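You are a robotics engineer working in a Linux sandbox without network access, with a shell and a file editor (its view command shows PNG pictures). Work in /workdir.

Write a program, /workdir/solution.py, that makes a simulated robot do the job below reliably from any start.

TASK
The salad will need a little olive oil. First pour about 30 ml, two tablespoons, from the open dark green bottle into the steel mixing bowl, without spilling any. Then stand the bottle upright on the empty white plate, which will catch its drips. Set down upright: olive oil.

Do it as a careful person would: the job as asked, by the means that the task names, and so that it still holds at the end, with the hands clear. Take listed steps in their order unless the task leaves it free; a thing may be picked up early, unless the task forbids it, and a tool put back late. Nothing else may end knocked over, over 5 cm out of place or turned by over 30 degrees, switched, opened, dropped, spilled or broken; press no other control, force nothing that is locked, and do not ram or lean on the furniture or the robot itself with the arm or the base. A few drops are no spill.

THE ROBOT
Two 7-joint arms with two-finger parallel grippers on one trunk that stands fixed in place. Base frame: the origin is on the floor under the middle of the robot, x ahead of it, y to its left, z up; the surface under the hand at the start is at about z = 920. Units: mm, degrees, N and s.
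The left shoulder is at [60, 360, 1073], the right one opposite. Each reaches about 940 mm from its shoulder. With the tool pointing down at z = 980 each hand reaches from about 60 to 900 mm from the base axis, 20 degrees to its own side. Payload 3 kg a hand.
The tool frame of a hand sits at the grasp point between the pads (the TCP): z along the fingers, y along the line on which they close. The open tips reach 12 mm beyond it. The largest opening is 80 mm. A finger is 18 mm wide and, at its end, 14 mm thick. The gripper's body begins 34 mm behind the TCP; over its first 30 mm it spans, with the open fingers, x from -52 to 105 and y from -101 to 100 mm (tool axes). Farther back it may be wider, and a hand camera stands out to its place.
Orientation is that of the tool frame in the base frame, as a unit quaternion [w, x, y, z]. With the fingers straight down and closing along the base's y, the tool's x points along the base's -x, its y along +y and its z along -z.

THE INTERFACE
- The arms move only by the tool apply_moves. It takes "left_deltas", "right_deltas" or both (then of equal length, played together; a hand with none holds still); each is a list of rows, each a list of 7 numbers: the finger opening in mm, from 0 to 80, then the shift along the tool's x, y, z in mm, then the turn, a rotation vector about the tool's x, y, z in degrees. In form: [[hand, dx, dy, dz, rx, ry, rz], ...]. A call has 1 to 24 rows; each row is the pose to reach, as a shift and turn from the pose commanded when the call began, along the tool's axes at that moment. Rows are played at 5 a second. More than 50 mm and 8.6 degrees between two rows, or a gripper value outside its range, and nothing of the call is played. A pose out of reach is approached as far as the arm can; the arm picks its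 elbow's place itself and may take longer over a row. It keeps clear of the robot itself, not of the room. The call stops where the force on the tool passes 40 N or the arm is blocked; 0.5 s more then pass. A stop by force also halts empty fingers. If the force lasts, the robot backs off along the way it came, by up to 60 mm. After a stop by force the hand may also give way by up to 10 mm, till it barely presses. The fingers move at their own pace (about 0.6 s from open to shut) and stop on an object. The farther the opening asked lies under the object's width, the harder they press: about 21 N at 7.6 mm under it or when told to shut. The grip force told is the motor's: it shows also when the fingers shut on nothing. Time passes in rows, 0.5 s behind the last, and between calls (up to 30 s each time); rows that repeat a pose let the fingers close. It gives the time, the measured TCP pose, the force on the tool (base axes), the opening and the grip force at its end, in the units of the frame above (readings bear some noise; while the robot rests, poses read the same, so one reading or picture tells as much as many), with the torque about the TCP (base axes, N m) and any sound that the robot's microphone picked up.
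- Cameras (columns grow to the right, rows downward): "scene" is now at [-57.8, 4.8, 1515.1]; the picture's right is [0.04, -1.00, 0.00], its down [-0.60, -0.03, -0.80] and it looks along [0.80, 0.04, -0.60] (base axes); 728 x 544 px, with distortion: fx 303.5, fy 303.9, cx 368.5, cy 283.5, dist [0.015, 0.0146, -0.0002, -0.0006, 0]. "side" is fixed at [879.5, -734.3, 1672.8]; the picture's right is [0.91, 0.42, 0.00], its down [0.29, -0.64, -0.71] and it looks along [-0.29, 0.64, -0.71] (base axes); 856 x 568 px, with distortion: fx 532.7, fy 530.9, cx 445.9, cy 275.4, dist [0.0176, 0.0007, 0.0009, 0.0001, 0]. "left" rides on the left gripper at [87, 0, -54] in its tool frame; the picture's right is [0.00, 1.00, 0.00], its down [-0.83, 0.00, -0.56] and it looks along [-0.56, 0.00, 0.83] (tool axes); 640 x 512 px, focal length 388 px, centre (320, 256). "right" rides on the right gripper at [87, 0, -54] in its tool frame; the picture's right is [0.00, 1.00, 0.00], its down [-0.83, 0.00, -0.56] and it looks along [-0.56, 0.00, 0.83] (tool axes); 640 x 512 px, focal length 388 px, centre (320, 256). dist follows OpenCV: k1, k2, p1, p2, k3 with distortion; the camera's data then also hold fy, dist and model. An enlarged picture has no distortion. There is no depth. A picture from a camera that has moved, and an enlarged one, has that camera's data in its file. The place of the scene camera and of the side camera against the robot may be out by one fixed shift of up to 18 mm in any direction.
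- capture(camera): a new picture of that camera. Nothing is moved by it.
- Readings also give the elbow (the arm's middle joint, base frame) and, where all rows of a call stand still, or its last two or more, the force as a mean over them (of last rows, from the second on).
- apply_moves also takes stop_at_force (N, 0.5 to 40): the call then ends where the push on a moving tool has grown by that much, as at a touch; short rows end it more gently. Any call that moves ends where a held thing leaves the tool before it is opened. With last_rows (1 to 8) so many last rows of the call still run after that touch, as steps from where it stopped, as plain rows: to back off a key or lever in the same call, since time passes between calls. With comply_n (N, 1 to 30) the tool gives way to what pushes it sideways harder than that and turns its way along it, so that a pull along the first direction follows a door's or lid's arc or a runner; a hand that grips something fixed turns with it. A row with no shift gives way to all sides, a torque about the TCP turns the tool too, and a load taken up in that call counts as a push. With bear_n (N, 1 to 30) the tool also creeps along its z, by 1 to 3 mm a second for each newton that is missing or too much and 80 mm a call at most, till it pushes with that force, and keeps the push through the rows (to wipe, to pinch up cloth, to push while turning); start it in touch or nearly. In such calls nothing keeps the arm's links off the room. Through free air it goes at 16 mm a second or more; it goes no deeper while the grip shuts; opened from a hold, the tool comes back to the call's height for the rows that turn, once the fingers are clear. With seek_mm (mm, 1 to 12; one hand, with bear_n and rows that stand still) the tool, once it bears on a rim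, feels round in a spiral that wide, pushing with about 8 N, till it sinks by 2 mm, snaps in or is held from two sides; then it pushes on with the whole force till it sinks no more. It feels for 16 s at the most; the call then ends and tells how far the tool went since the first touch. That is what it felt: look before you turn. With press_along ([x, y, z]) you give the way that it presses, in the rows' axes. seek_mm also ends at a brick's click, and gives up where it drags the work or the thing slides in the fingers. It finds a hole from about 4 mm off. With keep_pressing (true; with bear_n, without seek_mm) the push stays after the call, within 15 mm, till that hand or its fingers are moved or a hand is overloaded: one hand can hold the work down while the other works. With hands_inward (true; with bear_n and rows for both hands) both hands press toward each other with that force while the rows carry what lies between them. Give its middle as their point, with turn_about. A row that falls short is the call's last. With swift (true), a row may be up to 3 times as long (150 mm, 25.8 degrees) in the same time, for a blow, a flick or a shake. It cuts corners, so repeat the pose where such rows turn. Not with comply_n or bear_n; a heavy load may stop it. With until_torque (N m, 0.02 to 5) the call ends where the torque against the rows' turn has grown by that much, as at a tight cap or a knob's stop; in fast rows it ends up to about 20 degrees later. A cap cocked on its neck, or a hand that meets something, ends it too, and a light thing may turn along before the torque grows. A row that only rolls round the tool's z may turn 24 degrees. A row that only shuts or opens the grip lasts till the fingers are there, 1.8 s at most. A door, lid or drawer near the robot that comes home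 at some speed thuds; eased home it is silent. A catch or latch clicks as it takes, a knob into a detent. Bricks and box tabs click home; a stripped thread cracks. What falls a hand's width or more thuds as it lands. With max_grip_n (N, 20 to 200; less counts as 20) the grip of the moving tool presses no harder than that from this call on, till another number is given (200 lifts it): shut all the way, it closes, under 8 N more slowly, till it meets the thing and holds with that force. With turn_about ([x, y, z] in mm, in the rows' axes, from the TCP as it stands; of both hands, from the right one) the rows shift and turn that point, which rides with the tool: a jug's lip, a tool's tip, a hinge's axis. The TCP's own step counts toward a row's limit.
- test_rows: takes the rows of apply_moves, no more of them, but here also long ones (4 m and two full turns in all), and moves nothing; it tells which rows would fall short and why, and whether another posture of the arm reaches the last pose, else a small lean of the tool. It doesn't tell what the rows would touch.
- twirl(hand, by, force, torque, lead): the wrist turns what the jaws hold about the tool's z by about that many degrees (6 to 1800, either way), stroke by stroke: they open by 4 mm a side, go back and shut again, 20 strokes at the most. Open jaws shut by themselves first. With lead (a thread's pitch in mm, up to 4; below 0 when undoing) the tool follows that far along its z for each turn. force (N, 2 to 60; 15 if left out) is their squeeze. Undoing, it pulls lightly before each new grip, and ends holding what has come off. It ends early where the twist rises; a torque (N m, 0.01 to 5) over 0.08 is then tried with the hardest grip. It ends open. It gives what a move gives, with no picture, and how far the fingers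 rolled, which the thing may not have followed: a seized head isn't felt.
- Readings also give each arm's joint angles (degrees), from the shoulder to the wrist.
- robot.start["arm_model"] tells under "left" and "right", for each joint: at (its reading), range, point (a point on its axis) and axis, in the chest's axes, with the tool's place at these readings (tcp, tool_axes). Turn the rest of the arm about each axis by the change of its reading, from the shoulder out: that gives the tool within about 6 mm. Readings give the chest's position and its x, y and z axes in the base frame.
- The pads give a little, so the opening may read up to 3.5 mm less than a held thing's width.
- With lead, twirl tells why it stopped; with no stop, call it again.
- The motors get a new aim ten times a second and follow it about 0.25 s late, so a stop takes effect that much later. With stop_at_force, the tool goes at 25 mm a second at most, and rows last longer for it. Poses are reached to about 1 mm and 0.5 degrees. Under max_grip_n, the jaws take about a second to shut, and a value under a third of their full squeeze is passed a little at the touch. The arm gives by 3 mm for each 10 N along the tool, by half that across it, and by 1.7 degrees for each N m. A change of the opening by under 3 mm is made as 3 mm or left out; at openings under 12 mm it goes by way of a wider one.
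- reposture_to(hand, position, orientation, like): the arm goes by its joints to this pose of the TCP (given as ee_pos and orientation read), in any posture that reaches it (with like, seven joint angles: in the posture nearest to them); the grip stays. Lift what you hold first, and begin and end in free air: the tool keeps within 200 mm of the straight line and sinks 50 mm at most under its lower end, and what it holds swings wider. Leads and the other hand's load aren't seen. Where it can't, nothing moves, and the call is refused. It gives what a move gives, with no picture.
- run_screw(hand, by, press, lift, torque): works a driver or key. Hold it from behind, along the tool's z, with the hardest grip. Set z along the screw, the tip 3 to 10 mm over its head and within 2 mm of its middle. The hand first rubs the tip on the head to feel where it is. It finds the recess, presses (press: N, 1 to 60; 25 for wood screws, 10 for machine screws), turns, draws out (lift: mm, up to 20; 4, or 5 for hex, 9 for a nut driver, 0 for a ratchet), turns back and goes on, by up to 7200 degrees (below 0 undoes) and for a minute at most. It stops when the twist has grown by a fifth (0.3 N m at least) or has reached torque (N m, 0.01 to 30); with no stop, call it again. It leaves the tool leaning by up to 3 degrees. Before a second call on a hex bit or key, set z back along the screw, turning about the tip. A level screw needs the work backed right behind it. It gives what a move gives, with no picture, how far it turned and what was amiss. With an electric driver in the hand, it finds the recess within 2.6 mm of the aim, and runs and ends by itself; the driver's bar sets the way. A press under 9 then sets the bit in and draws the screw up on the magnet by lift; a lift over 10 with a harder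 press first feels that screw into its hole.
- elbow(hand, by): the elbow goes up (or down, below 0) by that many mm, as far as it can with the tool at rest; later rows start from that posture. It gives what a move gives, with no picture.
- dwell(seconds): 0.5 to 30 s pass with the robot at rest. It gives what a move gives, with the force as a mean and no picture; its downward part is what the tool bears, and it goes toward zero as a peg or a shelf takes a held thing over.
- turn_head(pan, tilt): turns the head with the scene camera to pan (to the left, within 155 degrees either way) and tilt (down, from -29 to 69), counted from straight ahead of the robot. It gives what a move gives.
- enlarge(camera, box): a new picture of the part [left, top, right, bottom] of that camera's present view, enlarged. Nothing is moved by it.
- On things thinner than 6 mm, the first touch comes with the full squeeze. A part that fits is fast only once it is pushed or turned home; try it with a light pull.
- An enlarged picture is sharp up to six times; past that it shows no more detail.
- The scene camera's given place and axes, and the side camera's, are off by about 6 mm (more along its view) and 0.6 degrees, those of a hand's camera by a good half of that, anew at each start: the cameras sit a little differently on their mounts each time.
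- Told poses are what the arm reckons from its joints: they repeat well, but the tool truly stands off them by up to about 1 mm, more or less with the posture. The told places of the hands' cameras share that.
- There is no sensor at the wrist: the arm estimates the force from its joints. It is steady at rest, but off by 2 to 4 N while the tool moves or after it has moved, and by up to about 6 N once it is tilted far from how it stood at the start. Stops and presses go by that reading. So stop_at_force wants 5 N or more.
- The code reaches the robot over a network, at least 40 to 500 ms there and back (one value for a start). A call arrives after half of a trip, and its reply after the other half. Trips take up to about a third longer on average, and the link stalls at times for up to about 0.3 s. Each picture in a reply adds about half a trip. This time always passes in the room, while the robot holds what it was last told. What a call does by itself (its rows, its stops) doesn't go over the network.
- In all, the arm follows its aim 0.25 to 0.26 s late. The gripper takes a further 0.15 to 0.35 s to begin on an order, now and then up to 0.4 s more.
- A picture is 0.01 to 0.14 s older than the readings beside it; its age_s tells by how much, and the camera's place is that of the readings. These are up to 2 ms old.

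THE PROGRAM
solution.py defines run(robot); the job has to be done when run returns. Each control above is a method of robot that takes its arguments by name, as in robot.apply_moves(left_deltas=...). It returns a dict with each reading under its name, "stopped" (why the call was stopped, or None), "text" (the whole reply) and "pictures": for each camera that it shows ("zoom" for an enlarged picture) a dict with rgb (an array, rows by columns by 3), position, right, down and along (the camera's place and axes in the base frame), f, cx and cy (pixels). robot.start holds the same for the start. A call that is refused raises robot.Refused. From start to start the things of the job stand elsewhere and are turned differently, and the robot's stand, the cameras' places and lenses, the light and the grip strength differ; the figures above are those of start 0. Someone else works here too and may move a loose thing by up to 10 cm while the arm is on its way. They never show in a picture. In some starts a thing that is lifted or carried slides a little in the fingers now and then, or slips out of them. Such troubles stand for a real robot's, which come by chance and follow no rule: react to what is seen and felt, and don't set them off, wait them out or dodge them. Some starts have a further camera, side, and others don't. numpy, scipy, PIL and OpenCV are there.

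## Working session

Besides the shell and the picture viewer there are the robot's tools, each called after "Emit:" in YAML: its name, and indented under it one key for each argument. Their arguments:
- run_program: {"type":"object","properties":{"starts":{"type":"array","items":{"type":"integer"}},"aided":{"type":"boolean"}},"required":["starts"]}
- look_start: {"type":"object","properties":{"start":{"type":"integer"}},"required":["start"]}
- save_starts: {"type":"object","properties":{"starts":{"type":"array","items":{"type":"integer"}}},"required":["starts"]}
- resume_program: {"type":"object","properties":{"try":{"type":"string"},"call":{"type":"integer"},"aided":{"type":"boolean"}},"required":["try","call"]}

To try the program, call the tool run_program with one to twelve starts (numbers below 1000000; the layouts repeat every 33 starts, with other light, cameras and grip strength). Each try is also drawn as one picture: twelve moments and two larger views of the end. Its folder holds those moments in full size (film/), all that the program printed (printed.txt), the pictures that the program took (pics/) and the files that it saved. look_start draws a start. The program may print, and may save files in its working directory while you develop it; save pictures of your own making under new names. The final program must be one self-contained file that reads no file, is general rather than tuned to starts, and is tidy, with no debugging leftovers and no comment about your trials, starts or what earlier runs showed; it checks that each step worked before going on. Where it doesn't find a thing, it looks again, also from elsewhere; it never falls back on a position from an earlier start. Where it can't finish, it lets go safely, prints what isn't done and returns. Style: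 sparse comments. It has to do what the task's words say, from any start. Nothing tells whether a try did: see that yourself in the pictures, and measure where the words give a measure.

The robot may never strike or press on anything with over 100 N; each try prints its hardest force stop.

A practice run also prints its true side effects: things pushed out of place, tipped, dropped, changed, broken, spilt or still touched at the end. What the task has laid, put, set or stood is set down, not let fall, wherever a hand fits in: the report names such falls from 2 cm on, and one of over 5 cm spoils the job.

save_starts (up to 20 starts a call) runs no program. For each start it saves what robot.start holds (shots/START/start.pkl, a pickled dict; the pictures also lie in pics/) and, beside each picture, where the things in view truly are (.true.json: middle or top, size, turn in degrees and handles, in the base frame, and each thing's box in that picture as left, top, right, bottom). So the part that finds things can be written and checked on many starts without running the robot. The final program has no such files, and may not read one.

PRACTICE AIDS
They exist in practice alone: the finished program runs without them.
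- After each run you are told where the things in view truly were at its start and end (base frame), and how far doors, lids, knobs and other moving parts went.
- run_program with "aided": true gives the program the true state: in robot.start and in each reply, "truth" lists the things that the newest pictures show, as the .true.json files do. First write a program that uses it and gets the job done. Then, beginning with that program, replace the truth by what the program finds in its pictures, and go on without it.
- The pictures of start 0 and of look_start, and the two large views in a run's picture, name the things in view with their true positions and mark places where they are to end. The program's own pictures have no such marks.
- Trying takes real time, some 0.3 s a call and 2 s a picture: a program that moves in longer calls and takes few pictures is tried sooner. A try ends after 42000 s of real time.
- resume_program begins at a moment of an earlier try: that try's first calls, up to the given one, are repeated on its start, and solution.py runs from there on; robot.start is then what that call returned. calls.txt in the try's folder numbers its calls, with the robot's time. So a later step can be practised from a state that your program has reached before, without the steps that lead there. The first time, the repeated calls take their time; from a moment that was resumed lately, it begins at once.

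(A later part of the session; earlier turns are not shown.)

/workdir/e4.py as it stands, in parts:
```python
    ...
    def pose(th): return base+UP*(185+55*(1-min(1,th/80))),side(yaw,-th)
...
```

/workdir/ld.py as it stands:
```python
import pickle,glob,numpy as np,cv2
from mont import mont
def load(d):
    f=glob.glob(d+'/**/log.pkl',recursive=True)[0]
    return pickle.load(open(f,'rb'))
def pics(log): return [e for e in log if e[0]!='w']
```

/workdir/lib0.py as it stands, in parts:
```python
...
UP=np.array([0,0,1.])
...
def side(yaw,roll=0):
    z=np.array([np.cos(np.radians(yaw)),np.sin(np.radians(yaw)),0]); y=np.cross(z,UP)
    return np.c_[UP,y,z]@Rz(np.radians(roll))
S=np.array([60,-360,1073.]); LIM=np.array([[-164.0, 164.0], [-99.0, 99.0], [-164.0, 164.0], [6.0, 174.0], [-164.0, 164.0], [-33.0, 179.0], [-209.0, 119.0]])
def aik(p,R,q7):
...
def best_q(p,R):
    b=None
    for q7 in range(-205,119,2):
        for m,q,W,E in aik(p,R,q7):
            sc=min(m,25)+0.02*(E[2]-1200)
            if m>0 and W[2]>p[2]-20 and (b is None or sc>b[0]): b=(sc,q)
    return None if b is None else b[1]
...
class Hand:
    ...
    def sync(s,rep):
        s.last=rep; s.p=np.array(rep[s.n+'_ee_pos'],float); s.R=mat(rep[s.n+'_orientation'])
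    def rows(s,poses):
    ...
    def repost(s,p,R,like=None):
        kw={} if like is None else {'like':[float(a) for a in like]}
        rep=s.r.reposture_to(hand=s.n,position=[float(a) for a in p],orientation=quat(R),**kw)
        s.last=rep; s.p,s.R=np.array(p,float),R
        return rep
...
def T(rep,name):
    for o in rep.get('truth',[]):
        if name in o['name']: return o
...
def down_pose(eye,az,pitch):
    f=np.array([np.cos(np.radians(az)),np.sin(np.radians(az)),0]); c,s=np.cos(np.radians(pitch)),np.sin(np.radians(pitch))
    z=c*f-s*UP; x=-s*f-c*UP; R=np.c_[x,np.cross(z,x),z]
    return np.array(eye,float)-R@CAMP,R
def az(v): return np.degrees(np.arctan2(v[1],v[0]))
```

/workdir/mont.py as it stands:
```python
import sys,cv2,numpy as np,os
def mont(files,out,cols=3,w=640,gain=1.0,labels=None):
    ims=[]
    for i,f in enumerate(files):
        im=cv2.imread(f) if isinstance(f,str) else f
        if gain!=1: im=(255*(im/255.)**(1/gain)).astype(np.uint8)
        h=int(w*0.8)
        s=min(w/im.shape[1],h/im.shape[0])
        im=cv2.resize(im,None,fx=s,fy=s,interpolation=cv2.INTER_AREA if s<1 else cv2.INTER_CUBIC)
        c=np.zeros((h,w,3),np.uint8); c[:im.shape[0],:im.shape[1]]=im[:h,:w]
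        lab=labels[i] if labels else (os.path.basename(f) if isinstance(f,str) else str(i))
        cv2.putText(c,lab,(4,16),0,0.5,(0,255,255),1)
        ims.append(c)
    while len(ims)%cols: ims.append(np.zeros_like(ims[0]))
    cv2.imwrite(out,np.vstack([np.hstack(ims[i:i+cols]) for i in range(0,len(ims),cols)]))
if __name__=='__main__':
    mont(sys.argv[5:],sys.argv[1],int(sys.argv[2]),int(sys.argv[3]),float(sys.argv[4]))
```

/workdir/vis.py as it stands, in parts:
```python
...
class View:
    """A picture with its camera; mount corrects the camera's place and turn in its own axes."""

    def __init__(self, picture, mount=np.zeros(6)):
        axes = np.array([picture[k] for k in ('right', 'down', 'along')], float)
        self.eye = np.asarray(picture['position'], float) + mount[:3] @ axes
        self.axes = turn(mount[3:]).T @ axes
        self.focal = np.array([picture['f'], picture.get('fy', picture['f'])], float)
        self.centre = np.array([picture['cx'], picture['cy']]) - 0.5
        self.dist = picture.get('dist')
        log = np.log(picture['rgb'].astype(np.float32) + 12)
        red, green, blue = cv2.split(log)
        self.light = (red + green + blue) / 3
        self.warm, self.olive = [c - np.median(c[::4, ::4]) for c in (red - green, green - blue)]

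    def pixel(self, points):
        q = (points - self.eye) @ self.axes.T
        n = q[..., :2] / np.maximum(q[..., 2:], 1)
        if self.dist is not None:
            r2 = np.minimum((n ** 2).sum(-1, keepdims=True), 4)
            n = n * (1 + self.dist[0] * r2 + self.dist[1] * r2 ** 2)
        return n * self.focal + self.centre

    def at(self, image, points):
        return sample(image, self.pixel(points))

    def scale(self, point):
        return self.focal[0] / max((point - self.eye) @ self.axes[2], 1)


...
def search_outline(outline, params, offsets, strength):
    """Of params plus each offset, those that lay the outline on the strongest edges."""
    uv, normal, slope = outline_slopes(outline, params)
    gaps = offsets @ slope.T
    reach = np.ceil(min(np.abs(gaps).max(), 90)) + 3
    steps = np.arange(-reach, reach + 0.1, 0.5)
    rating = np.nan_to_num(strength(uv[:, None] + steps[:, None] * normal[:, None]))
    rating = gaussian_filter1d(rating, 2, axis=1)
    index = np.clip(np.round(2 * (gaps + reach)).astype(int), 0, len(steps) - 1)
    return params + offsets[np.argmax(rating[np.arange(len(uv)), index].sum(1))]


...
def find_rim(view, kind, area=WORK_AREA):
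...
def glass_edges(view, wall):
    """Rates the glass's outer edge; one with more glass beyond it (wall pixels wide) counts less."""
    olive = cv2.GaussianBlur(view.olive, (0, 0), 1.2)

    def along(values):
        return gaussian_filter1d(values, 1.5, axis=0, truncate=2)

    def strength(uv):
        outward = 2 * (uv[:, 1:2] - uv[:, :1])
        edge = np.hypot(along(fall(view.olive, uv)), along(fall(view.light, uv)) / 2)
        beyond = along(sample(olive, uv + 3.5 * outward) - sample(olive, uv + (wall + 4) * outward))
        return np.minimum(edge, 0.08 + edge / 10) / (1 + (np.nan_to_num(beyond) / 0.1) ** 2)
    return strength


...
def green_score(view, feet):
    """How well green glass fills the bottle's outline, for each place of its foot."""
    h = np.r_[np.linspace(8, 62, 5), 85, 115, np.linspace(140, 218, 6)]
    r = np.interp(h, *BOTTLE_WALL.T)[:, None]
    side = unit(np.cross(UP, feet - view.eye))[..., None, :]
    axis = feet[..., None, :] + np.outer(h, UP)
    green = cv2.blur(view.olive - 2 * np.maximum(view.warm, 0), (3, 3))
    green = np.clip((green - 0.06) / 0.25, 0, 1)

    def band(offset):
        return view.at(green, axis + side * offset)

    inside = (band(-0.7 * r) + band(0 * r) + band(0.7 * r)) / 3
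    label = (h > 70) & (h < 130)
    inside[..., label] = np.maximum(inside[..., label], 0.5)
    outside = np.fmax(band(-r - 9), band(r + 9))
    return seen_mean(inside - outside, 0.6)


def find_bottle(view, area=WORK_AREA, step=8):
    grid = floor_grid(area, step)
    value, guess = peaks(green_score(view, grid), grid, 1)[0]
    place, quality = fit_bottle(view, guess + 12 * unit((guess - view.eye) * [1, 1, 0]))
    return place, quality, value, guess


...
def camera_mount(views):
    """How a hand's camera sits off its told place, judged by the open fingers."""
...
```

View /workdir/view/m.png

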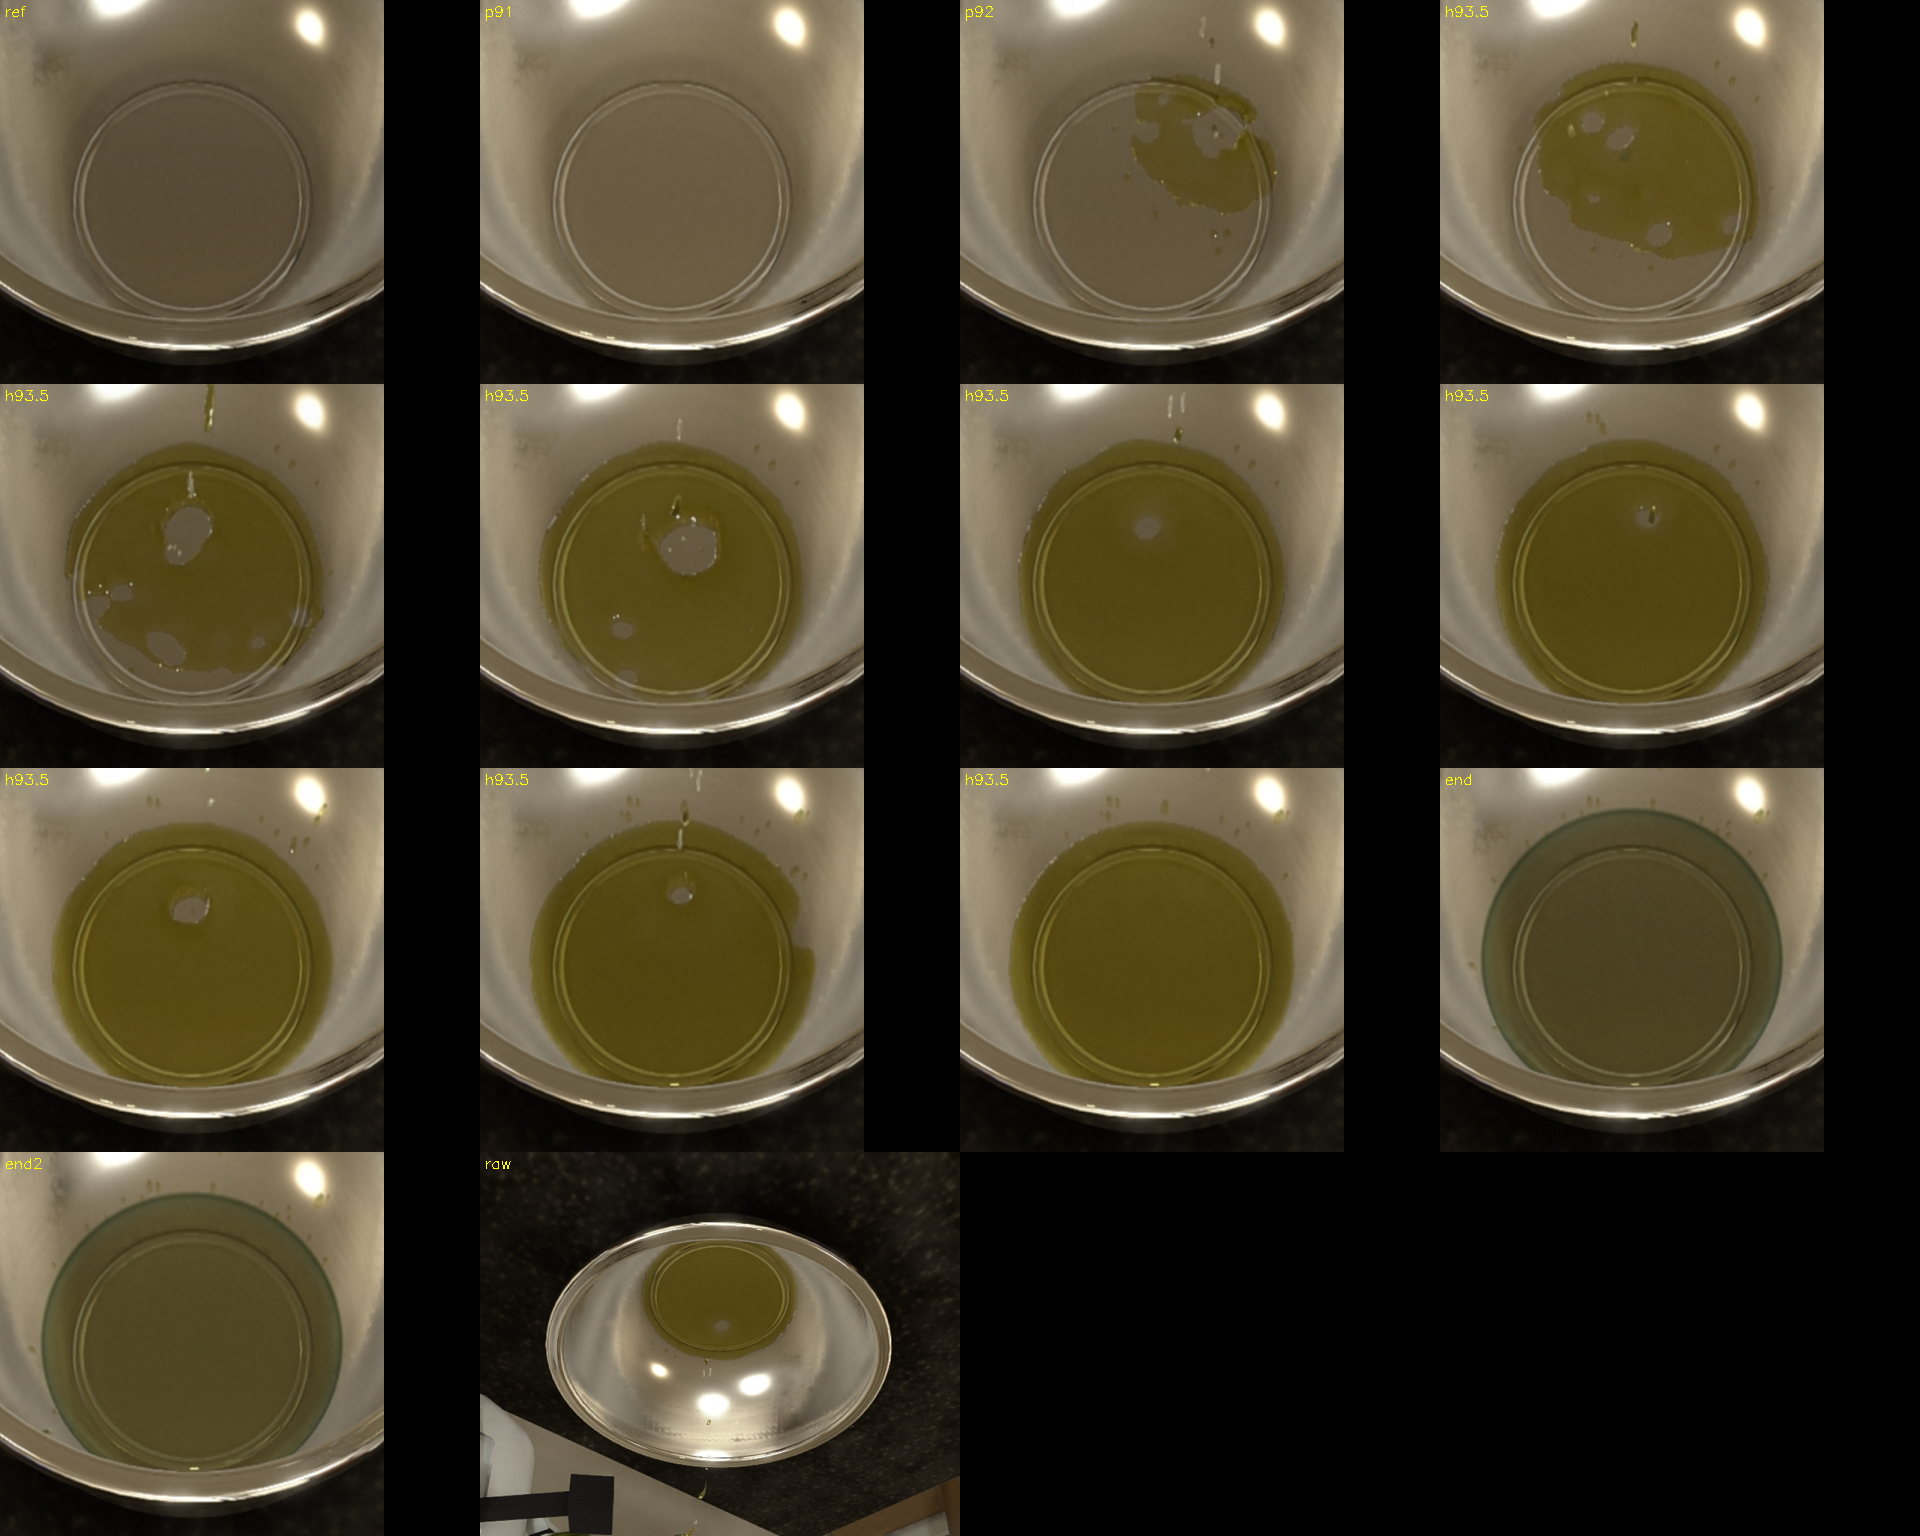

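```bash
cd /workdir && cat > t7.py <<'E'
import json,pickle,numpy as np
from lib0 import *
np.set_printoptions(precision=0)
def marg(p,R):
    b=(-99,0)
    for q7 in range(-70,31,5):
        for m,q,W,E in aik(p,R,q7):
            if q[4]<0 and m>b[0]: b=(round(m),q7)
    return b
for i in range(20):
    s=pickle.load(open(f'shots/{i}/start.pkl','rb'))
    tr={o['name']:np.array(o['centre']) for c in ('scene','side','left','right') for o in json.load(open(f'shots/{i}/pics/000_{c}.true.json'))['things']}
    b,w,p=tr['olive oil bottle'],tr['steel mixing bowl'],tr['salad plate']
    R=side(az(b-S)-30); g=np.r_[b[:2],1025]
    pp=np.r_[p[:2],1031]
    print(i,b[:2],w[:2],p[:2],'bowl',(R.T@(w-b))[[2,1]],'plate',(R.T@(p-b))[[2,1]],marg(g,R),marg(g-R[:,2]*160,R),'pl',[marg(pp,side(az(p-S)-d))[0] for d in (30,40,50)],marg(pp-side(az(p-S)-30)[:,2]*120,side(az(p-S)-30)),np.array(s['left_ee_pos']),np.array(s['right_ee_pos']))
print(best_q(np.array([540,-120,1220.]),side(-5)),best_q(np.array([680,-120,1220.]),side(-11)))
E
python3 t7.py; grep -h "^at" runs/006_start*/printed.txt | sed 's/.*q \[/[/'
```

```text
0 [ 730. -113.] [ 730. -333.] [747. 207.] bowl [ 37. 217.] plate [ -38. -318.] (44, -5) (40, -5) pl [44, 42, 35] (49, -25) [ 600.  119. 1259.] [ 441. -291. 1325.]
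1 [698. 102.] [ 884. -183.] [449. 255.] bowl [156. 303.] plate [-232. -178.] (46, -15) (48, -20) pl [43, 54, 62] (40, -25) [ 449.  259. 1293.] [ 652. -194. 1226.]
2 [692.  -5.] [ 773. -260.] [517. 245.] bowl [ 84. 254.] plate [-178. -248.] (45, -5) (40, -15) pl [47, 53, 54] (44, -20) [ 559.  212. 1237.] [ 637. -267. 1239.]
3 [872.  10.] [ 753. -356.] [617.  74.] bowl [-83. 376.] plate [-260.  -39.] (43, -45) (54, -25) pl [44, 58, 56] (40, -20) [ 603.  142. 1234.] [ 498. -232. 1289.]
4 [710. -47.] [ 702. -360.] [559. 169.] bowl [ 15. 313.] plate [-167. -204.] (44, -5) (41, -10) pl [45, 54, 62] (44, -20) [ 492.  186. 1300.] [ 503. -262. 1240.]
5 [838.  41.] [ 685. -214.] [520. 182.] bowl [-141.  262.] plate [-324. -126.] (44, -40) (51, -25) pl [43, 53, 57] (40, -25) [ 609.  248. 1239.] [ 474. -226. 1222.]
6 [860.  39.] [ 847. -283.] [624. 270.] bowl [  7. 322.] plate [-250. -216.] (44, -45) (55, -25) pl [49, 51, 49] (53, -20) [ 578.  296. 1304.] [ 498. -206. 1259.]
7 [856.   2.] [ 835. -341.] [570.  71.] bowl [ 12. 343.] plate [-291.  -41.] (44, -40) (51, -25) pl [41, 53, 58] (32, -25) [ 650.  258. 1250.] [ 577. -302. 1329.]
8 [692. 144.] [ 836. -146.] [507. 293.] bowl [ 99. 308.] plate [-161. -175.] (47, -20) (50, -20) pl [47, 53, 48] (45, -20) [ 532.  360. 1268.] [ 583. -213. 1255.]
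9 [865.  -2.] [ 791. -195.] [481.  73.] bowl [-53. 200.] plate [-390.  -34.] (46, -40) (52, -25) pl [36, 41, 44] (20, -30) [ 518.  206. 1248.] [ 532. -273. 1266.]
10 [789. -10.] [ 889. -221.] [700. 228.] bowl [116. 203.] plate [-107. -231.] (47, -20) (54, -15) pl [45, 47, 42] (51, -25) [ 594.  192. 1237.] [ 576. -194. 1311.]
11 [827. -39.] [ 691. -300.] [468.  17.] bowl [-102.  276.] plate [-363.  -10.] (47, -25) (52, -20) pl [29, 32, 36] (12, -30) [ 554.   78. 1272.] [ 452. -286. 1229.]
12 [673. -91.] [ 805. -322.] [650. 198.] bowl [157. 215.] plate [ -55. -285.] (41, 5) (31, 0) pl [46, 56, 55] (51, -15) [ 562.  132. 1266.] [ 553. -248. 1233.]
13 [801. 144.] [ 642. -296.] [553. 372.] bowl [-191.  427.] plate [-231. -246.] (43, -45) (55, -25) pl [45, 45, 37] (52, -25) [ 537.  320. 1295.] [ 549. -153. 1298.]
14 [749.  47.] [ 710. -347.] [485. 247.] bowl [-43. 394.] plate [-262. -203.] (48, -20) (54, -15) pl [45, 57, 58] (40, -25) [ 463.  232. 1309.] [ 591. -290. 1315.]
15 [654.  50.] [ 738. -216.] [584. 308.] bowl [ 62. 272.] plate [ -49. -263.] (44, -5) (38, -20) pl [47, 50, 48] (52, -20) [ 583.  367. 1296.] [ 607. -195. 1247.]
16 [727.   5.] [ 678. -310.] [563. 314.] bowl [-42. 316.] plate [-171. -305.] (46, -10) (47, -15) pl [49, 53, 49] (50, -20) [ 620.  216. 1282.] [ 474. -223. 1240.]
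17 [706.   9.] [ 797. -261.] [524. 162.] bowl [ 92. 270.] plate [-183. -152.] (45, -10) (44, -15) pl [43, 55, 54] (38, -25) [ 532.  200. 1309.] [ 488. -241. 1319.]
18 [732.  -2.] [ 811. -254.] [697. 244.] bowl [ 88. 249.] plate [ -43. -245.] (46, -10) (47, -15) pl [47, 43, 40] (54, -25) [ 472.  243. 1324.] [ 641. -254. 1260.]
19 [ 707. -194.] [ 939. -234.] [609. 187.] bowl [234. -24.] plate [-197. -341.] (41, 5) (32, -5) pl [48, 55, 60] (46, -20) [ 476.   95. 1302.] [ 489. -260. 1273.]
[ -93.   34.  136.  145. -127.   68.  -61.] [ -67.    4.   96.  119. -122.   50.  -51.]
[72.3, 38.7, -37.3, 97.0, -122.9, 39.8, -23.0]
[9.8, 38.4, 26.6, 95.3, -139.5, 59.0, -43.2]
[25.3, 39.6, 3.6, 87.5, -131.3, 50.2, -38.8]
[-95.5, -26.8, 124.3, 123.1, -127.7, 46.4, -14.7]
[-98.5, -34.5, 129.1, 111.3, -125.0, 41.3, -15.6]
[33.4, 52.5, -7.6, 65.8, -121.3, 40.9, -43.8]
[-102.6, -33.2, 130.0, 112.2, -125.6, 41.9, -15.9]
[30.8, 47.6, 1.2, 73.8, -127.9, 45.4, -42.9]
[26.0, 52.7, 7.7, 66.2, -128.7, 45.7, -48.5]
[26.7, 47.6, 3.2, 74.0, -128.6, 46.2, -43.7]
[21.8, 38.8, 28.0, 95.4, -139.7, 59.9, -43.9]
[29.5, 49.4, -1.6, 70.8, -125.8, 44.2, -43.2]
```

```bash
cd /workdir && cat > t1.py <<'E'
import pickle,json,sys,time,numpy as np
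from vis import *
np.set_printoptions(precision=0,suppress=True,linewidth=200)
for cam in sys.argv[1:]:
  for i in range(20):
    s=pickle.load(open(f'shots/{i}/start.pkl','rb')); v=View(s['pictures'][cam])
    if cam in('left','right'): v=View(s['pictures'][cam],camera_mount([v])[0])
    tr={o['name']:np.array(o['centre']) for c in ('scene','side','left','right') for o in json.load(open(f'shots/{i}/pics/000_{c}.true.json'))['things']}
    out=f'{cam[:2]} {i:2d}'
    for k,n in (('bowl','steel mixing bowl'),('plate','salad plate')):
        b=find_rim(v,k)
        out+=f'|'+('-' if b is None else f'{(b[0]-tr[n])[:2]} q{b[1]:.2f} r{b[2]:.0f} u{b[3]:.2f}')
    p,q,val,g=find_bottle(v); out+=f'|{(p-tr["olive oil bottle"])[:2]} q{q:.2f} v{val:.2f}'
    print(out)
E
python3 t1.py left right side 2>&1 | grep -v -i warn
```

```text
le  0|-|[4. 2.] q1.00 r107 u0.05|[ 4. -0.] q0.82 v0.89
le  1|-|[ 0. -0.] q1.00 r106 u0.04|[-2.  1.] q0.77 v0.65
le  2|-|[3. 1.] q1.00 r106 u0.02|[2. 1.] q0.89 v0.98
le  3|-|[ 1. -0.] q1.00 r106 u0.03|[ 6. -1.] q0.69 v0.87
le  4|-|[ 3. -0.] q1.00 r106 u0.02|[ 2. -1.] q0.97 v0.76
le  5|-|[ 2. -1.] q1.00 r106 u0.02|[ 1. -3.] q0.64 v0.51
le  6|-|[ 5. -1.] q1.00 r107 u0.03|[ 2. -1.] q0.76 v0.71
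le  7|-|-|[ 2. -1.] q0.95 v0.84
le  8|-|[ 2. -0.] q1.00 r106 u0.03|[-0.  0.] q0.86 v0.77
le  9|-|[ 4. -1.] q1.00 r106 u0.03|[ 8. -3.] q0.64 v0.72
le 10|-|[ 1. -1.] q1.00 r106 u0.05|[-1. -1.] q0.82 v0.66
le 11|-|[0. 1.] q1.00 r106 u0.02|[-1.  3.] q0.81 v0.82
le 12|-|[ 5. -1.] q1.00 r107 u0.03|[-1.  0.] q0.84 v0.83
le 13|-|[ 0. -0.] q1.00 r106 u0.03|[-1. -1.] q0.60 v0.56
le 14|-|[1. 1.] q1.00 r106 u0.02|[-1.  1.] q0.72 v0.55
le 15|-|[-0. -1.] q1.00 r106 u0.05|[108. 476.] q0.24 v0.45
le 16|-|[2. 0.] q1.00 r106 u0.02|[ 0. -1.] q0.93 v0.98
le 17|-|[ 2. -1.] q1.00 r106 u0.02|[1. 0.] q0.98 v0.75
le 18|-|[3. 2.] q1.00 r107 u0.05|[-1.  4.] q0.74 v0.64
le 19|-|[ 1. -0.] q1.00 r106 u0.03|[-1. -1.] q0.96 v0.78
ri  0|[1. 1.] q1.00 r115 u0.46|-|[3. 1.] q0.78 v0.77
ri  1|[ 1. -0.] q1.00 r114 u0.45|-|[ -54. -163.] q0.17 v0.26
ri  2|[-1. -1.] q1.00 r114 u0.41|-|[ -46. -106.] q0.29 v0.39
ri  3|[2. 1.] q0.99 r116 u0.46|[3. 3.] q1.00 r107 u0.01|[8. 3.] q0.47 v0.47
ri  4|[-2. -1.] q0.97 r115 u0.54|-|[-1. -1.] q0.75 v0.61
ri  5|[1. 1.] q0.97 r116 u0.42|-|[-2. -0.] q0.34 v0.34
ri  6|[-6. -1.] q1.00 r114 u0.45|-|[1. 0.] q0.42 v0.42
ri  7|[ 1. -1.] q1.00 r115 u0.40|-|[ 3. -0.] q0.97 v0.91
ri  8|[-1.  0.] q1.00 r115 u0.48|-|[ -48. -177.] q0.15 v0.20
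ri  9|[1. 0.] q0.97 r115 u0.46|-|[1. 0.] q0.51 v0.48
ri 10|[ 1. -0.] q1.00 r115 u0.38|-|[2. 1.] q0.81 v0.63
ri 11|[-3. -1.] q1.00 r115 u0.48|-|[3. 1.] q0.53 v0.37
ri 12|[ 4. -2.] q0.98 r116 u0.45|-|[ 3. -2.] q0.90 v0.73
ri 13|[1. 1.] q1.00 r114 u0.26|-|[1. 1.] q0.97 v0.77
ri 14|[0. 1.] q1.00 r115 u0.33|-|[-46. -74.] q0.21 v0.38
ri 15|[-1.  0.] q1.00 r114 u0.39|-|[-30. -83.] q0.34 v0.44
ri 16|[-2.  4.] q1.00 r114 u0.44|-|[-3.  3.] q0.63 v0.59
ri 17|[ 2. -3.] q1.00 r116 u0.37|-|[ 4. -1.] q0.93 v0.85
ri 18|[2. 2.] q1.00 r115 u0.39|-|[2. 2.] q0.93 v0.85
ri 19|[ 2. -3.] q0.93 r116 u0.42|-|[ 3. -0.] q0.86 v0.74
si  0|[11.  0.] q1.00 r114 u0.27|[13. -5.] q1.00 r105 u0.09|[11.  2.] q0.92 v0.86
si  1|[13.  2.] q0.99 r114 u0.36|[14. -1.] q0.99 r105 u0.04|[10.  0.] q0.90 v0.97
si  2|[10. -8.] q1.00 r116 u0.49|[ 8. -6.] q1.00 r106 u0.03|[ 9. -7.] q0.96 v0.86
si  3|[-9. -4.] q0.96 r115 u0.35|[-11.  -2.] q1.00 r105 u0.04|[-12.   1.] q0.84 v0.89
si  4|[ -8. -12.] q1.00 r116 u0.26|[-8. -9.] q1.00 r106 u0.03|[ -8. -10.] q0.82 v0.75
si  5|[ -1. -18.] q1.00 r112 u0.26|[  2. -27.] q0.98 r103 u0.03|[ -7. -17.] q0.87 v0.92
si  6|[  0. -10.] q1.00 r115 u0.32|[  1. -12.] q1.00 r105 u0.03|[  0. -10.] q0.92 v0.89
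si  7|[3. 7.] q1.00 r114 u0.34|[1. 7.] q1.00 r105 u0.12|[-0. 11.] q0.88 v0.93
si  8|[-5.  0.] q1.00 r116 u0.41|[-8.  4.] q1.00 r107 u0.04|[-5.  6.] q0.97 v0.88
si  9|[-11.   3.] q1.00 r116 u0.31|[-17.  10.] q1.00 r107 u0.04|[-10.   3.] q0.92 v0.84
si 10|[-6. -5.] q1.00 r115 u0.27|[-4. -6.] q0.99 r105 u0.07|[-7. -3.] q0.96 v0.86
si 11|[ 0. -9.] q1.00 r115 u0.24|[-1. -7.] q0.99 r105 u0.04|[-1. -8.] q0.92 v0.75
si 12|[2. 3.] q1.00 r115 u0.24|[1. 3.] q1.00 r106 u0.04|[2. 2.] q0.93 v0.96
si 13|[12. 12.] q1.00 r115 u0.73|[15. 13.] q1.00 r106 u0.03|[12. 12.] q0.87 v0.89
si 14|[ 19. -15.] q1.00 r114 u0.44|[ 21. -16.] q1.00 r105 u0.01|[ 18. -15.] q0.96 v0.91
si 15|[19. -7.] q1.00 r114 u0.60|[18. -8.] q1.00 r105 u0.04|[18. -6.] q0.87 v0.86
si 16|[-3. -1.] q1.00 r115 u0.32|[-3.  2.] q1.00 r106 u0.06|[-1. -3.] q0.90 v0.70
si 17|[ 11. -11.] q0.99 r115 u0.47|[13. -8.] q1.00 r106 u0.03|[  9. -14.] q0.82 v0.75
si 18|[-13.  -0.] q1.00 r116 u0.29|[-16.   6.] q0.99 r107 u0.04|[-14.   1.] q0.97 v0.98
si 19|[-13.  10.] q1.00 r116 u0.30|[-19.  11.] q1.00 r107 u0.05|[-18.   7.] q0.97 v0.88
```

```bash
cd /workdir && cat > t7.py <<'E'
import json,pickle,numpy as np
from lib0 import *
np.set_printoptions(precision=0)
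def marg(p,R,off=0,full=False):
    b=(-99,0,None,None)
    for q7 in range(-75+off,21+off,5):
        for m,q,W,E in aik(p,R,q7):
            if q[4]<0 and m>b[0]: b=(round(m),q7,q,E)
    return b if full else b[0]
for w in [(642,-296),(560,-296),(700,-360),(700,-450),(939,-234),(1030,-234),(836,-146),(836,-50),(685,-214),(600,-150),(850,-340)]:
    w=np.array([*w,920.]); o=[]
    for d in (25,35,45,55,65):
        yaw=az(w-S)-d; R0=side(yaw); base=w+R0[:,1]*145-R0[:,2]*12
        o.append((marg(base+UP*240,R0),marg(base+UP*185,side(yaw,-96),-96)))
    print(w[:2],o)
for p,y in (((600,-100,1260),-15),((640,-100,1260),-15),((680,-120,1220),-11),((680,-120,1220),-20)):
    for q7 in (-35,-45,-55,-65):
        print(p,y,[(round(m),q,E) for m,q,W,E in aik(np.array(p,float),side(y),q7) if q[4]<0])
for b in [(673,-91),(580,-91),(654,50),(560,50),(707,-194),(620,-194),(872,10),(970,10),(801,144),(880,200)]:
    b=np.array([*b,1025.]); print(b[:2],[(marg(b,side(az(b-S)-d)),marg(b-230*side(az(b-S)-d)[:,2]+120*UP,side(az(b-S)-d))) for d in (10,20,30,40,50,60)])
E
python3 t7.py
```

```text
[ 642. -296.] [(9, 4), (23, 23), (31, 28), (21, 20), (23, 22)]
[ 560. -296.] [(10, 2), (15, 12), (19, 16), (6, 5), (11, 10)]
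[ 700. -360.] [(10, 6), (27, 25), (38, 35), (30, 29), (33, 32)]
[ 700. -450.] [(10, 6), (27, 25), (38, 36), (31, 30), (35, 33)]
[ 939. -234.] [(24, 21), (50, 47), (53, 59), (49, 63), (53, 49)]
[1030. -234.] [(40, 42), (50, 48), (49, 50), (49, 47), (47, 43)]
[ 836. -146.] [(15, 13), (37, 35), (61, 55), (61, 57), (65, 63)]
[836. -50.] [(18, 15), (42, 39), (60, 55), (53, 65), (59, 53)]
[ 685. -214.] [(10, 6), (27, 25), (38, 35), (31, 30), (33, 32)]
[ 600. -150.] [(9, 4), (21, 22), (30, 27), (20, 19), (22, 21)]
[ 850. -340.] [(15, 12), (36, 34), (58, 57), (58, 54), (62, 60)]
(600, -100, 1260) -15 []
(600, -100, 1260) -15 []
(600, -100, 1260) -15 [(39, array([ 125.,   53., -114.,  126.,  -78.,    9.,  -55.]), array([ -11., -127., 1290.])), (2, array([ 162.,   18., -132.,  126., -102.,   44.,  -55.]), array([  38., -288., 1391.]))]
(600, -100, 1260) -15 [(34, array([ 121.,   62., -114.,  129.,  -61.,    1.,  -65.]), array([ -10.,  -96., 1252.])), (40, array([ -78.,   23.,  124.,  129., -119.,   73.,  -65.]), array([ 143., -426., 1382.]))]
(640, -100, 1260) -15 []
(640, -100, 1260) -15 []
(640, -100, 1260) -15 [(39, array([ 115.,   54., -109.,  120.,  -75.,    6.,  -55.]), array([  30., -108., 1279.])), (16, array([ 148.,   12., -119.,  120., -105.,   44.,  -55.]), array([  76., -286., 1391.]))]
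(640, -100, 1260) -15 [(32, array([ 112.,   62., -110.,  122.,  -60.,   -1.,  -65.]), array([  31.,  -86., 1249.])), (44, array([ -68.,   21.,  111.,  122., -120.,   70.,  -65.]), array([ 163., -410., 1379.]))]
(680, -120, 1220) -11 [(7, array([  93.,   85., -116.,  115.,  -68.,  -26.,  -35.]), array([ 118.,  -44., 1134.])), (52, array([ 111.,   29.,  -96.,  115., -112.,   24.,  -35.]), array([  85., -195., 1354.]))]
(680, -120, 1220) -11 [(11, array([  96.,   81., -113.,  118.,  -62.,  -22.,  -45.]), array([ 106.,  -47., 1155.])), (46, array([ 117.,    8.,  -92.,  118., -118.,   40.,  -45.]), array([ 114., -284., 1386.]))]
(680, -120, 1220) -11 [(13, array([  97.,   78., -111.,  120.,  -55.,  -20.,  -55.]), array([  98.,  -50., 1167.])), (39, array([ -62.,   12.,   95.,  120., -125.,   56.,  -55.]), array([ 161., -376., 1383.]))]
(680, -120, 1220) -11 [(15, array([  99.,   76., -109.,  122.,  -46.,  -18.,  -65.]), array([  93.,  -52., 1176.])), (30, array([ -58.,   32.,   98.,  122., -134.,   70.,  -65.]), array([ 213., -450., 1347.]))]
(680, -120, 1220) -20 []
(680, -120, 1220) -20 []
(680, -120, 1220) -20 [(39, array([ 105.,   59., -103.,  117.,  -68.,    6.,  -55.]), array([  70.,  -86., 1251.])), (52, array([ -10.,    3.,   42.,  117., -112.,   58.,  -55.]), array([ 144., -319., 1386.]))]
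(680, -120, 1220) -20 [(33, array([ 104.,   66., -104.,  120.,  -53.,    1.,  -65.]), array([  71.,  -70., 1222.])), (37, array([ -50.,   29.,   93.,  120., -127.,   79.,  -65.]), array([ 218., -420., 1352.]))]
[673. -91.] [(3, 9), (20, 12), (41, 20), (55, 33), (58, 46), (52, 60)]
[580. -91.] [(3, 2), (20, 3), (38, 9), (41, 22), (42, 35), (46, 50)]
[654.  50.] [(3, 14), (22, 20), (44, 29), (53, 41), (58, 54), (47, 50)]
[560.  50.] [(3, 7), (20, 12), (40, 16), (51, 29), (53, 44), (59, 47)]
[ 707. -194.] [(3, 9), (20, 21), (41, 22), (55, 32), (58, 45), (51, 62)]
[ 620. -194.] [(3, -3), (20, 5), (38, 9), (41, 22), (42, 35), (46, 50)]
[872.  10.] [(17, 10), (38, 35), (43, 57), (41, 56), (34, 53), (-99, 43)]
[970.  10.] [(-99, 11), (-99, 43), (-99, 59), (-99, 45), (-99, 44), (-99, -99)]
[801. 144.] [(19, 10), (39, 35), (43, 57), (40, 56), (33, 53), (-99, 44)]
[880. 200.] [(-99, 11), (-99, 44), (-99, 54), (-99, 49), (-99, -99), (-99, -99)]
```

```bash
cd /workdir && cat > main.py <<'E'
"""Pours 30 ml of olive oil into the mixing bowl, then stands the bottle on the plate.

The right hand carries the bottle. The left hand's camera watches the pool in the bowl
and reads the oil level in the bottle before and after. Units: mm, degrees, ml.
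"""
import cv2
import numpy as np
from scipy.ndimage import gaussian_filter1d, map_coordinates, maximum_filter
from scipy.spatial.transform import Rotation

WANTED_ML = 30.0
ENOUGH_ML = 26.5

UP = np.array([0.0, 0.0, 1.0])
COUNTER = 920.0
WORK_AREA = (300, 1080, -560, 560)

BOTTLE_WALL = np.array([(0, 33.3), (4.4, 38.7), (133, 38.7), (151.3, 35.9), (167.5, 26),
                        (177.8, 15.8), (185.5, 13.5), (228, 13.5)])  # height, outer radius
BOTTLE_HEIGHT = 228.0
OIL_RADIUS, OIL_FLOOR = 36.0, 6.9
RIMS = {'bowl': (114.5, 69.0), 'plate': (105.0, 25.0)}  # radius, height
PLATE_WELL = 6.0
POOL_RADII, POOL_ML = (0, 47, 52, 55.5, 58.5, 70), (0, 13, 20, 29, 38, 80)

RIGHT_SHOULDER = np.array([60.0, -360.0, 1073.0])
WRIST_HIGH = [10.0, 10.0, 20.0, 110.0, -115.0, 65.0, -55.0]  # joint angles for a level hand
STATION = np.array([720.0, -120.0, 1210.0])  # where the oil level is read
AXIS_AHEAD = 6.5  # of the TCP; any nearer and the bottle meets the palm
CAMERA_PLACE = np.array([87.0, 0.0, -54.0])
CAMERA_AXES = np.array([[0, 1, 0], [-0.8263, 0, -0.5632], [-0.5632, 0, 0.8263]])
FINGER_EDGES = np.array([  # of the white part of a fully open finger, in tool axes
    [(9, 64.1, -18.8), (9, 55.3, -5.8)], [(9, 54, -5.6), (9, 53.9, 7.8)],
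    [(9, 53.5, 9.5), (9, 48.9, 9.6)], [(9, 48.9, 9.6), (9, 49, -5.6)],
    [(9, 47.7, -5.8), (-9, 47.7, -5.9)], [(-9, 47.7, -5.9), (-9, 52.5, -15.7)]])


class Failure(Exception):
    pass


# Geometry

def unit(v):
    return v / np.linalg.norm(v, axis=-1, keepdims=True)


def flat(v):
    return v * np.array([1.0, 1.0, 0.0])


def gap(a, b):
    return np.linalg.norm(flat(a - b))


def bearing(v):
    return np.degrees(np.arctan2(v[1], v[0]))


def heading(yaw):
    yaw = np.radians(yaw)
    return np.stack([np.cos(yaw), np.sin(yaw), 0 * yaw], -1)


def ring(count):
    return heading(np.arange(count) * 360 / count)


def turn(degrees):
    return Rotation.from_rotvec(degrees, degrees=True).as_matrix()


def level_axes(yaw, tilt=0.0):
    """Tool axes for level fingers, camera on top, rolled to the left by tilt."""
    z = heading(yaw)
    return np.c_[UP, np.cross(z, UP), z] @ turn([0, 0, -tilt])


def camera_pose(eye, yaw, pitch):
    """Tool pose with the camera at eye, below the hand, and the fingers pitched down."""
    axes = turn(yaw * UP) @ turn([0, 90 + pitch, 0])
    return np.array(eye, float) - axes @ CAMERA_PLACE, axes


def around(place, reach):
    return place[0] - reach, place[0] + reach, place[1] - reach, place[1] + reach


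# Pictures

def sample(image, uv):
    return map_coordinates(image, [uv[..., 1], uv[..., 0]], order=1, cval=np.nan)


def fall(image, uv):
    """How steeply the image falls, per pixel, along lines sampled every half pixel."""
    return -2 * gaussian_filter1d(sample(image, uv), 1.6, axis=1, order=1, mode='nearest', truncate=3)


def seen_mean(values, share):
    """Mean over the last axis; 0 where less than that share of it is in the picture."""
    seen = np.isfinite(values)
    mean = np.where(seen, values, 0).sum(-1) / np.maximum(seen.sum(-1), 1)
    return mean * (seen.mean(-1) >= share)


def robust_fit(terms, values, width):
    """Least squares that ignores outliers; also gives the share of values that fit."""
    weight = np.ones(len(values))
    for scale in (8, 4, 2, 1, 1, 1):
        fit = np.linalg.lstsq(terms * weight[:, None], values * weight, rcond=None)[0]
        miss = values - terms @ fit
        weight = 1 / (1 + (miss / (scale * width)) ** 2)
    return fit, np.mean(np.abs(miss) < 1.5 * width)


class View:
    """A picture with its camera; mount corrects the camera's place and turn in its own axes."""

    def __init__(self, picture, mount=np.zeros(6)):
        axes = np.array([picture[k] for k in ('right', 'down', 'along')], float)
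        self.eye = np.asarray(picture['position'], float) + mount[:3] @ axes
        self.axes = turn(mount[3:]).T @ axes
        self.focal = np.array([picture['f'], picture.get('fy', picture['f'])], float)
        self.centre = np.array([picture['cx'], picture['cy']]) - 0.5
        self.dist = picture.get('dist', (0, 0))
        self.red, self.green, self.blue = cv2.split(np.log(picture['rgb'].astype(np.float32) + 12))
        self.light = (self.red + self.green + self.blue) / 3
        self.olive = self.green - self.blue

    def pixel(self, points):
        q = (points - self.eye) @ self.axes.T
        n = q[..., :2] / np.maximum(q[..., 2:], 1)
        r2 = np.minimum((n ** 2).sum(-1, keepdims=True), 4)
        return n * (1 + self.dist[0] * r2 + self.dist[1] * r2 ** 2) * self.focal + self.centre

    def at(self, image, points):
        return sample(image, self.pixel(points))

    def scale(self, point):
        return self.focal[0] / max((point - self.eye) @ self.axes[2], 1)

    def edge(self, points, tangents):
        """Pixels of points on an outline, and the outline's normals in the picture."""
        uv = self.pixel(points)
        return uv, unit(self.pixel(points + 0.1 * tangents) - uv + 1e-9)[:, ::-1] * [-1, 1]


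# Outlines: outline(params) gives pixels and outward normals; strength(uv) rates edges
# along lines of pixels that cross the outline outward.

def outline_slopes(outline, params):
    uv, normal = outline(params)
    moved = [outline(params + 0.02 * d)[0] for d in np.eye(len(params))]
    return uv, normal, np.stack([((m - uv) * normal).sum(1) / 0.02 for m in moved], 1)


def search_outline(outline, params, offsets, strength):
    """Of params plus each offset, those that lay the outline on the strongest edges."""
    uv, normal, slope = outline_slopes(outline, params)
    shifts = offsets @ slope.T
    reach = np.ceil(min(np.abs(shifts).max(), 90)) + 3
    steps = np.arange(-reach, reach + 0.1, 0.5)
    rating = np.nan_to_num(strength(uv[:, None] + steps[:, None] * normal[:, None]))
    rating = gaussian_filter1d(rating, 2, axis=1)
    index = np.clip(np.round(2 * (shifts + reach)).astype(int), 0, len(steps) - 1)
    return params + offsets[np.argmax(rating[np.arange(len(uv)), index].sum(1))]


def nearest_peak(rating, steps, reach):
    rows, last = np.arange(len(rating)), len(steps) - 2
    best = np.clip(np.argmax(rating * np.exp(-0.5 * (steps / reach) ** 2), 1), 1, last)
    for _ in range(3):
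        best = np.clip(best + np.argmax([rating[rows, best + k] for k in (-1, 0, 1)], 0) - 1, 1, last)
    a, b, c = (rating[rows, best + k] for k in (-1, 0, 1))
    return steps[best] + np.clip(0.25 * (c - a) / np.maximum(2 * b - a - c, 1e-6), -0.3, 0.3), b


def fit_outline(outline, start, spread, strength, reaches, least):
    """The parameters that lay the outline on nearby edges, and which of its points found one."""
    start, spread = np.array(start, float), np.array(spread, float)
    params = start.copy()
    for reach in reaches:
        uv, normal, slope = outline_slopes(outline, params)
        slope *= spread
        steps = np.arange(-reach - 3, reach + 3.1, 0.5)
        rating = strength(uv[:, None] + steps[:, None] * normal[:, None])
        seen = np.isfinite(rating[:, len(steps) // 2])
        shift, height = nearest_peak(np.nan_to_num(rating), steps, reach)
        trust = np.clip(height / least - 0.5, 0, 1) * seen
        move = np.zeros(len(params))
        for width in np.array([1, 0.6, 0.35, 0.25, 0.25]) * max(reach, 4):
            weight = trust / (1 + ((shift - slope @ move) / width) ** 2) ** 2 / 4
            move = np.linalg.solve(slope.T * weight @ slope + np.eye(len(params)),
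                                   slope.T * weight @ shift - (params - start) / spread)
        params += move * spread
    on_edge = (np.abs(shift - slope @ move) < max(0.4 * reach, 1.2)) * trust
    return params, np.where(seen, on_edge, np.nan)


def camera_mount(views):
    """How a hand's camera sits off its told place, judged by the open fingers; None if unclear."""
    light = np.min([v.light for v in views], 0)
    edges = (np.r_[FINGER_EDGES, FINGER_EDGES[:, ::-1] * [1, -1, 1]] - CAMERA_PLACE) @ CAMERA_AXES.T
    span = edges[:, 1] - edges[:, 0]
    points = (edges[:, :1] + span[:, None] * np.linspace(0.15, 0.85, 8)[:, None]).reshape(-1, 3)
    ahead = points + 0.01 * np.repeat(span, 8, 0)

    def outline(shift, axes=np.eye(3)):
        uv, further = [q[..., :2] / q[..., 2:] * views[0].focal + views[0].centre
                       for q in ((points - shift) @ axes, (ahead - shift) @ axes)]
        return uv, unit(further - uv)[..., ::-1] * [-1, 1]

    shifts = np.mgrid[-9:9.1:1, -9:9.1:1, -18:18.1:2].reshape(3, -1).T
    uv, normal = outline(shifts[:, None])
    contrast = sample(light, uv - 3 * normal) - sample(light, uv + 3 * normal)
    guess = shifts[np.argmax(np.nan_to_num(np.clip(contrast, -0.5, 0.5)).sum(1))]
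    mount, on_edge = fit_outline(lambda p: outline(p[:3], turn(p[3:])), [*guess, 0, 0, 0],
                                 [4, 4, 4, 0.3, 0.3, 1.5], lambda uv: fall(light, uv), [6, 4, 4, 4], 0.06)
    return mount if seen_mean(on_edge, 0.5) > 0.55 else None


# Finding things

def counter_grid(area, step):
    x, y = np.meshgrid(np.arange(area[0], area[1], step), np.arange(area[2], area[3], step))
    return np.stack([x, y, np.full(x.shape, COUNTER)], -1)


def best_places(score, grid, least):
    top = (score == maximum_filter(score, 7)) & (score > least)
    return grid[top][np.argsort(-score[top])[:3]]


def fit_rim(view, kind, guess, least=0.7):
    """Middle of the bowl or plate whose bright rim lies near guess, or None."""
    radius, height = RIMS[kind]
    spokes = ring(120)

    def outline(p):
        return view.edge(np.array([p[0], p[1], COUNTER + height]) + p[2] * spokes, np.cross(UP, spokes))

    reaches = np.maximum(np.array([14, 7, 3.5, 2.3]) * view.scale(guess), [4, 3, 3, 2.5])
    p, on_edge = fit_outline(outline, [guess[0], guess[1], radius], [30, 30, 2],
                             lambda uv: fall(view.light, uv), reaches, 0.06)
    dbg('  rim', kind, p, seen_mean(on_edge, 0.45))
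    if seen_mean(on_edge, 0.45) > least and abs(p[2] / radius - 1) < 0.045:
        return np.array([p[0], p[1], COUNTER])
    return None


def find_rim(view, kind, area):
    radius, height = RIMS[kind]
    grid, spokes = counter_grid(area, 8), ring(32)
    middle = grid[:, :, None] + height * UP
    inner = np.fmax(*[view.at(view.light, middle + (radius - d) * spokes) for d in (3, 10)])
    outer = view.at(view.light, middle + (radius + 10) * spokes)
    score = seen_mean(np.clip((inner - outer) / 0.6, -0.5, 1), 0.5)
    disc = (ring(24)[:, None] * np.linspace(0.2, 0.9, 6)[:, None]).reshape(-1, 3)
    for guess in best_places(score, grid, 0.35):
        place = fit_rim(view, kind, guess)
        if place is not None:
            inside = view.at(view.light, place + height * UP + radius * disc)
            uneven = np.subtract(*np.nanpercentile(inside, [85, 35]))
            if uneven < 0.2 if kind == 'plate' else uneven > 0.13:
                return place
    return None


def bottle_outline(view, foot):
    """Both sides of the upright bottle, and the near arc of its foot."""
    h = np.arange(6, BOTTLE_HEIGHT - 2, 2.0)
    r = np.interp(h, *BOTTLE_WALL.T)
    slope = np.gradient(r, h)
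    to_eye = view.eye - foot
    grazing = np.degrees(np.arccos(np.clip((r - slope * (h - to_eye[2])) / gap(view.eye, foot), -1, 1)))
    out = heading(bearing(to_eye) + np.r_[grazing, -grazing])
    sides = foot + np.outer(np.r_[h, h], UP) + np.r_[r, r][:, None] * out
    along = unit(np.cross(out - np.outer(np.r_[slope, slope], UP), sides - view.eye))
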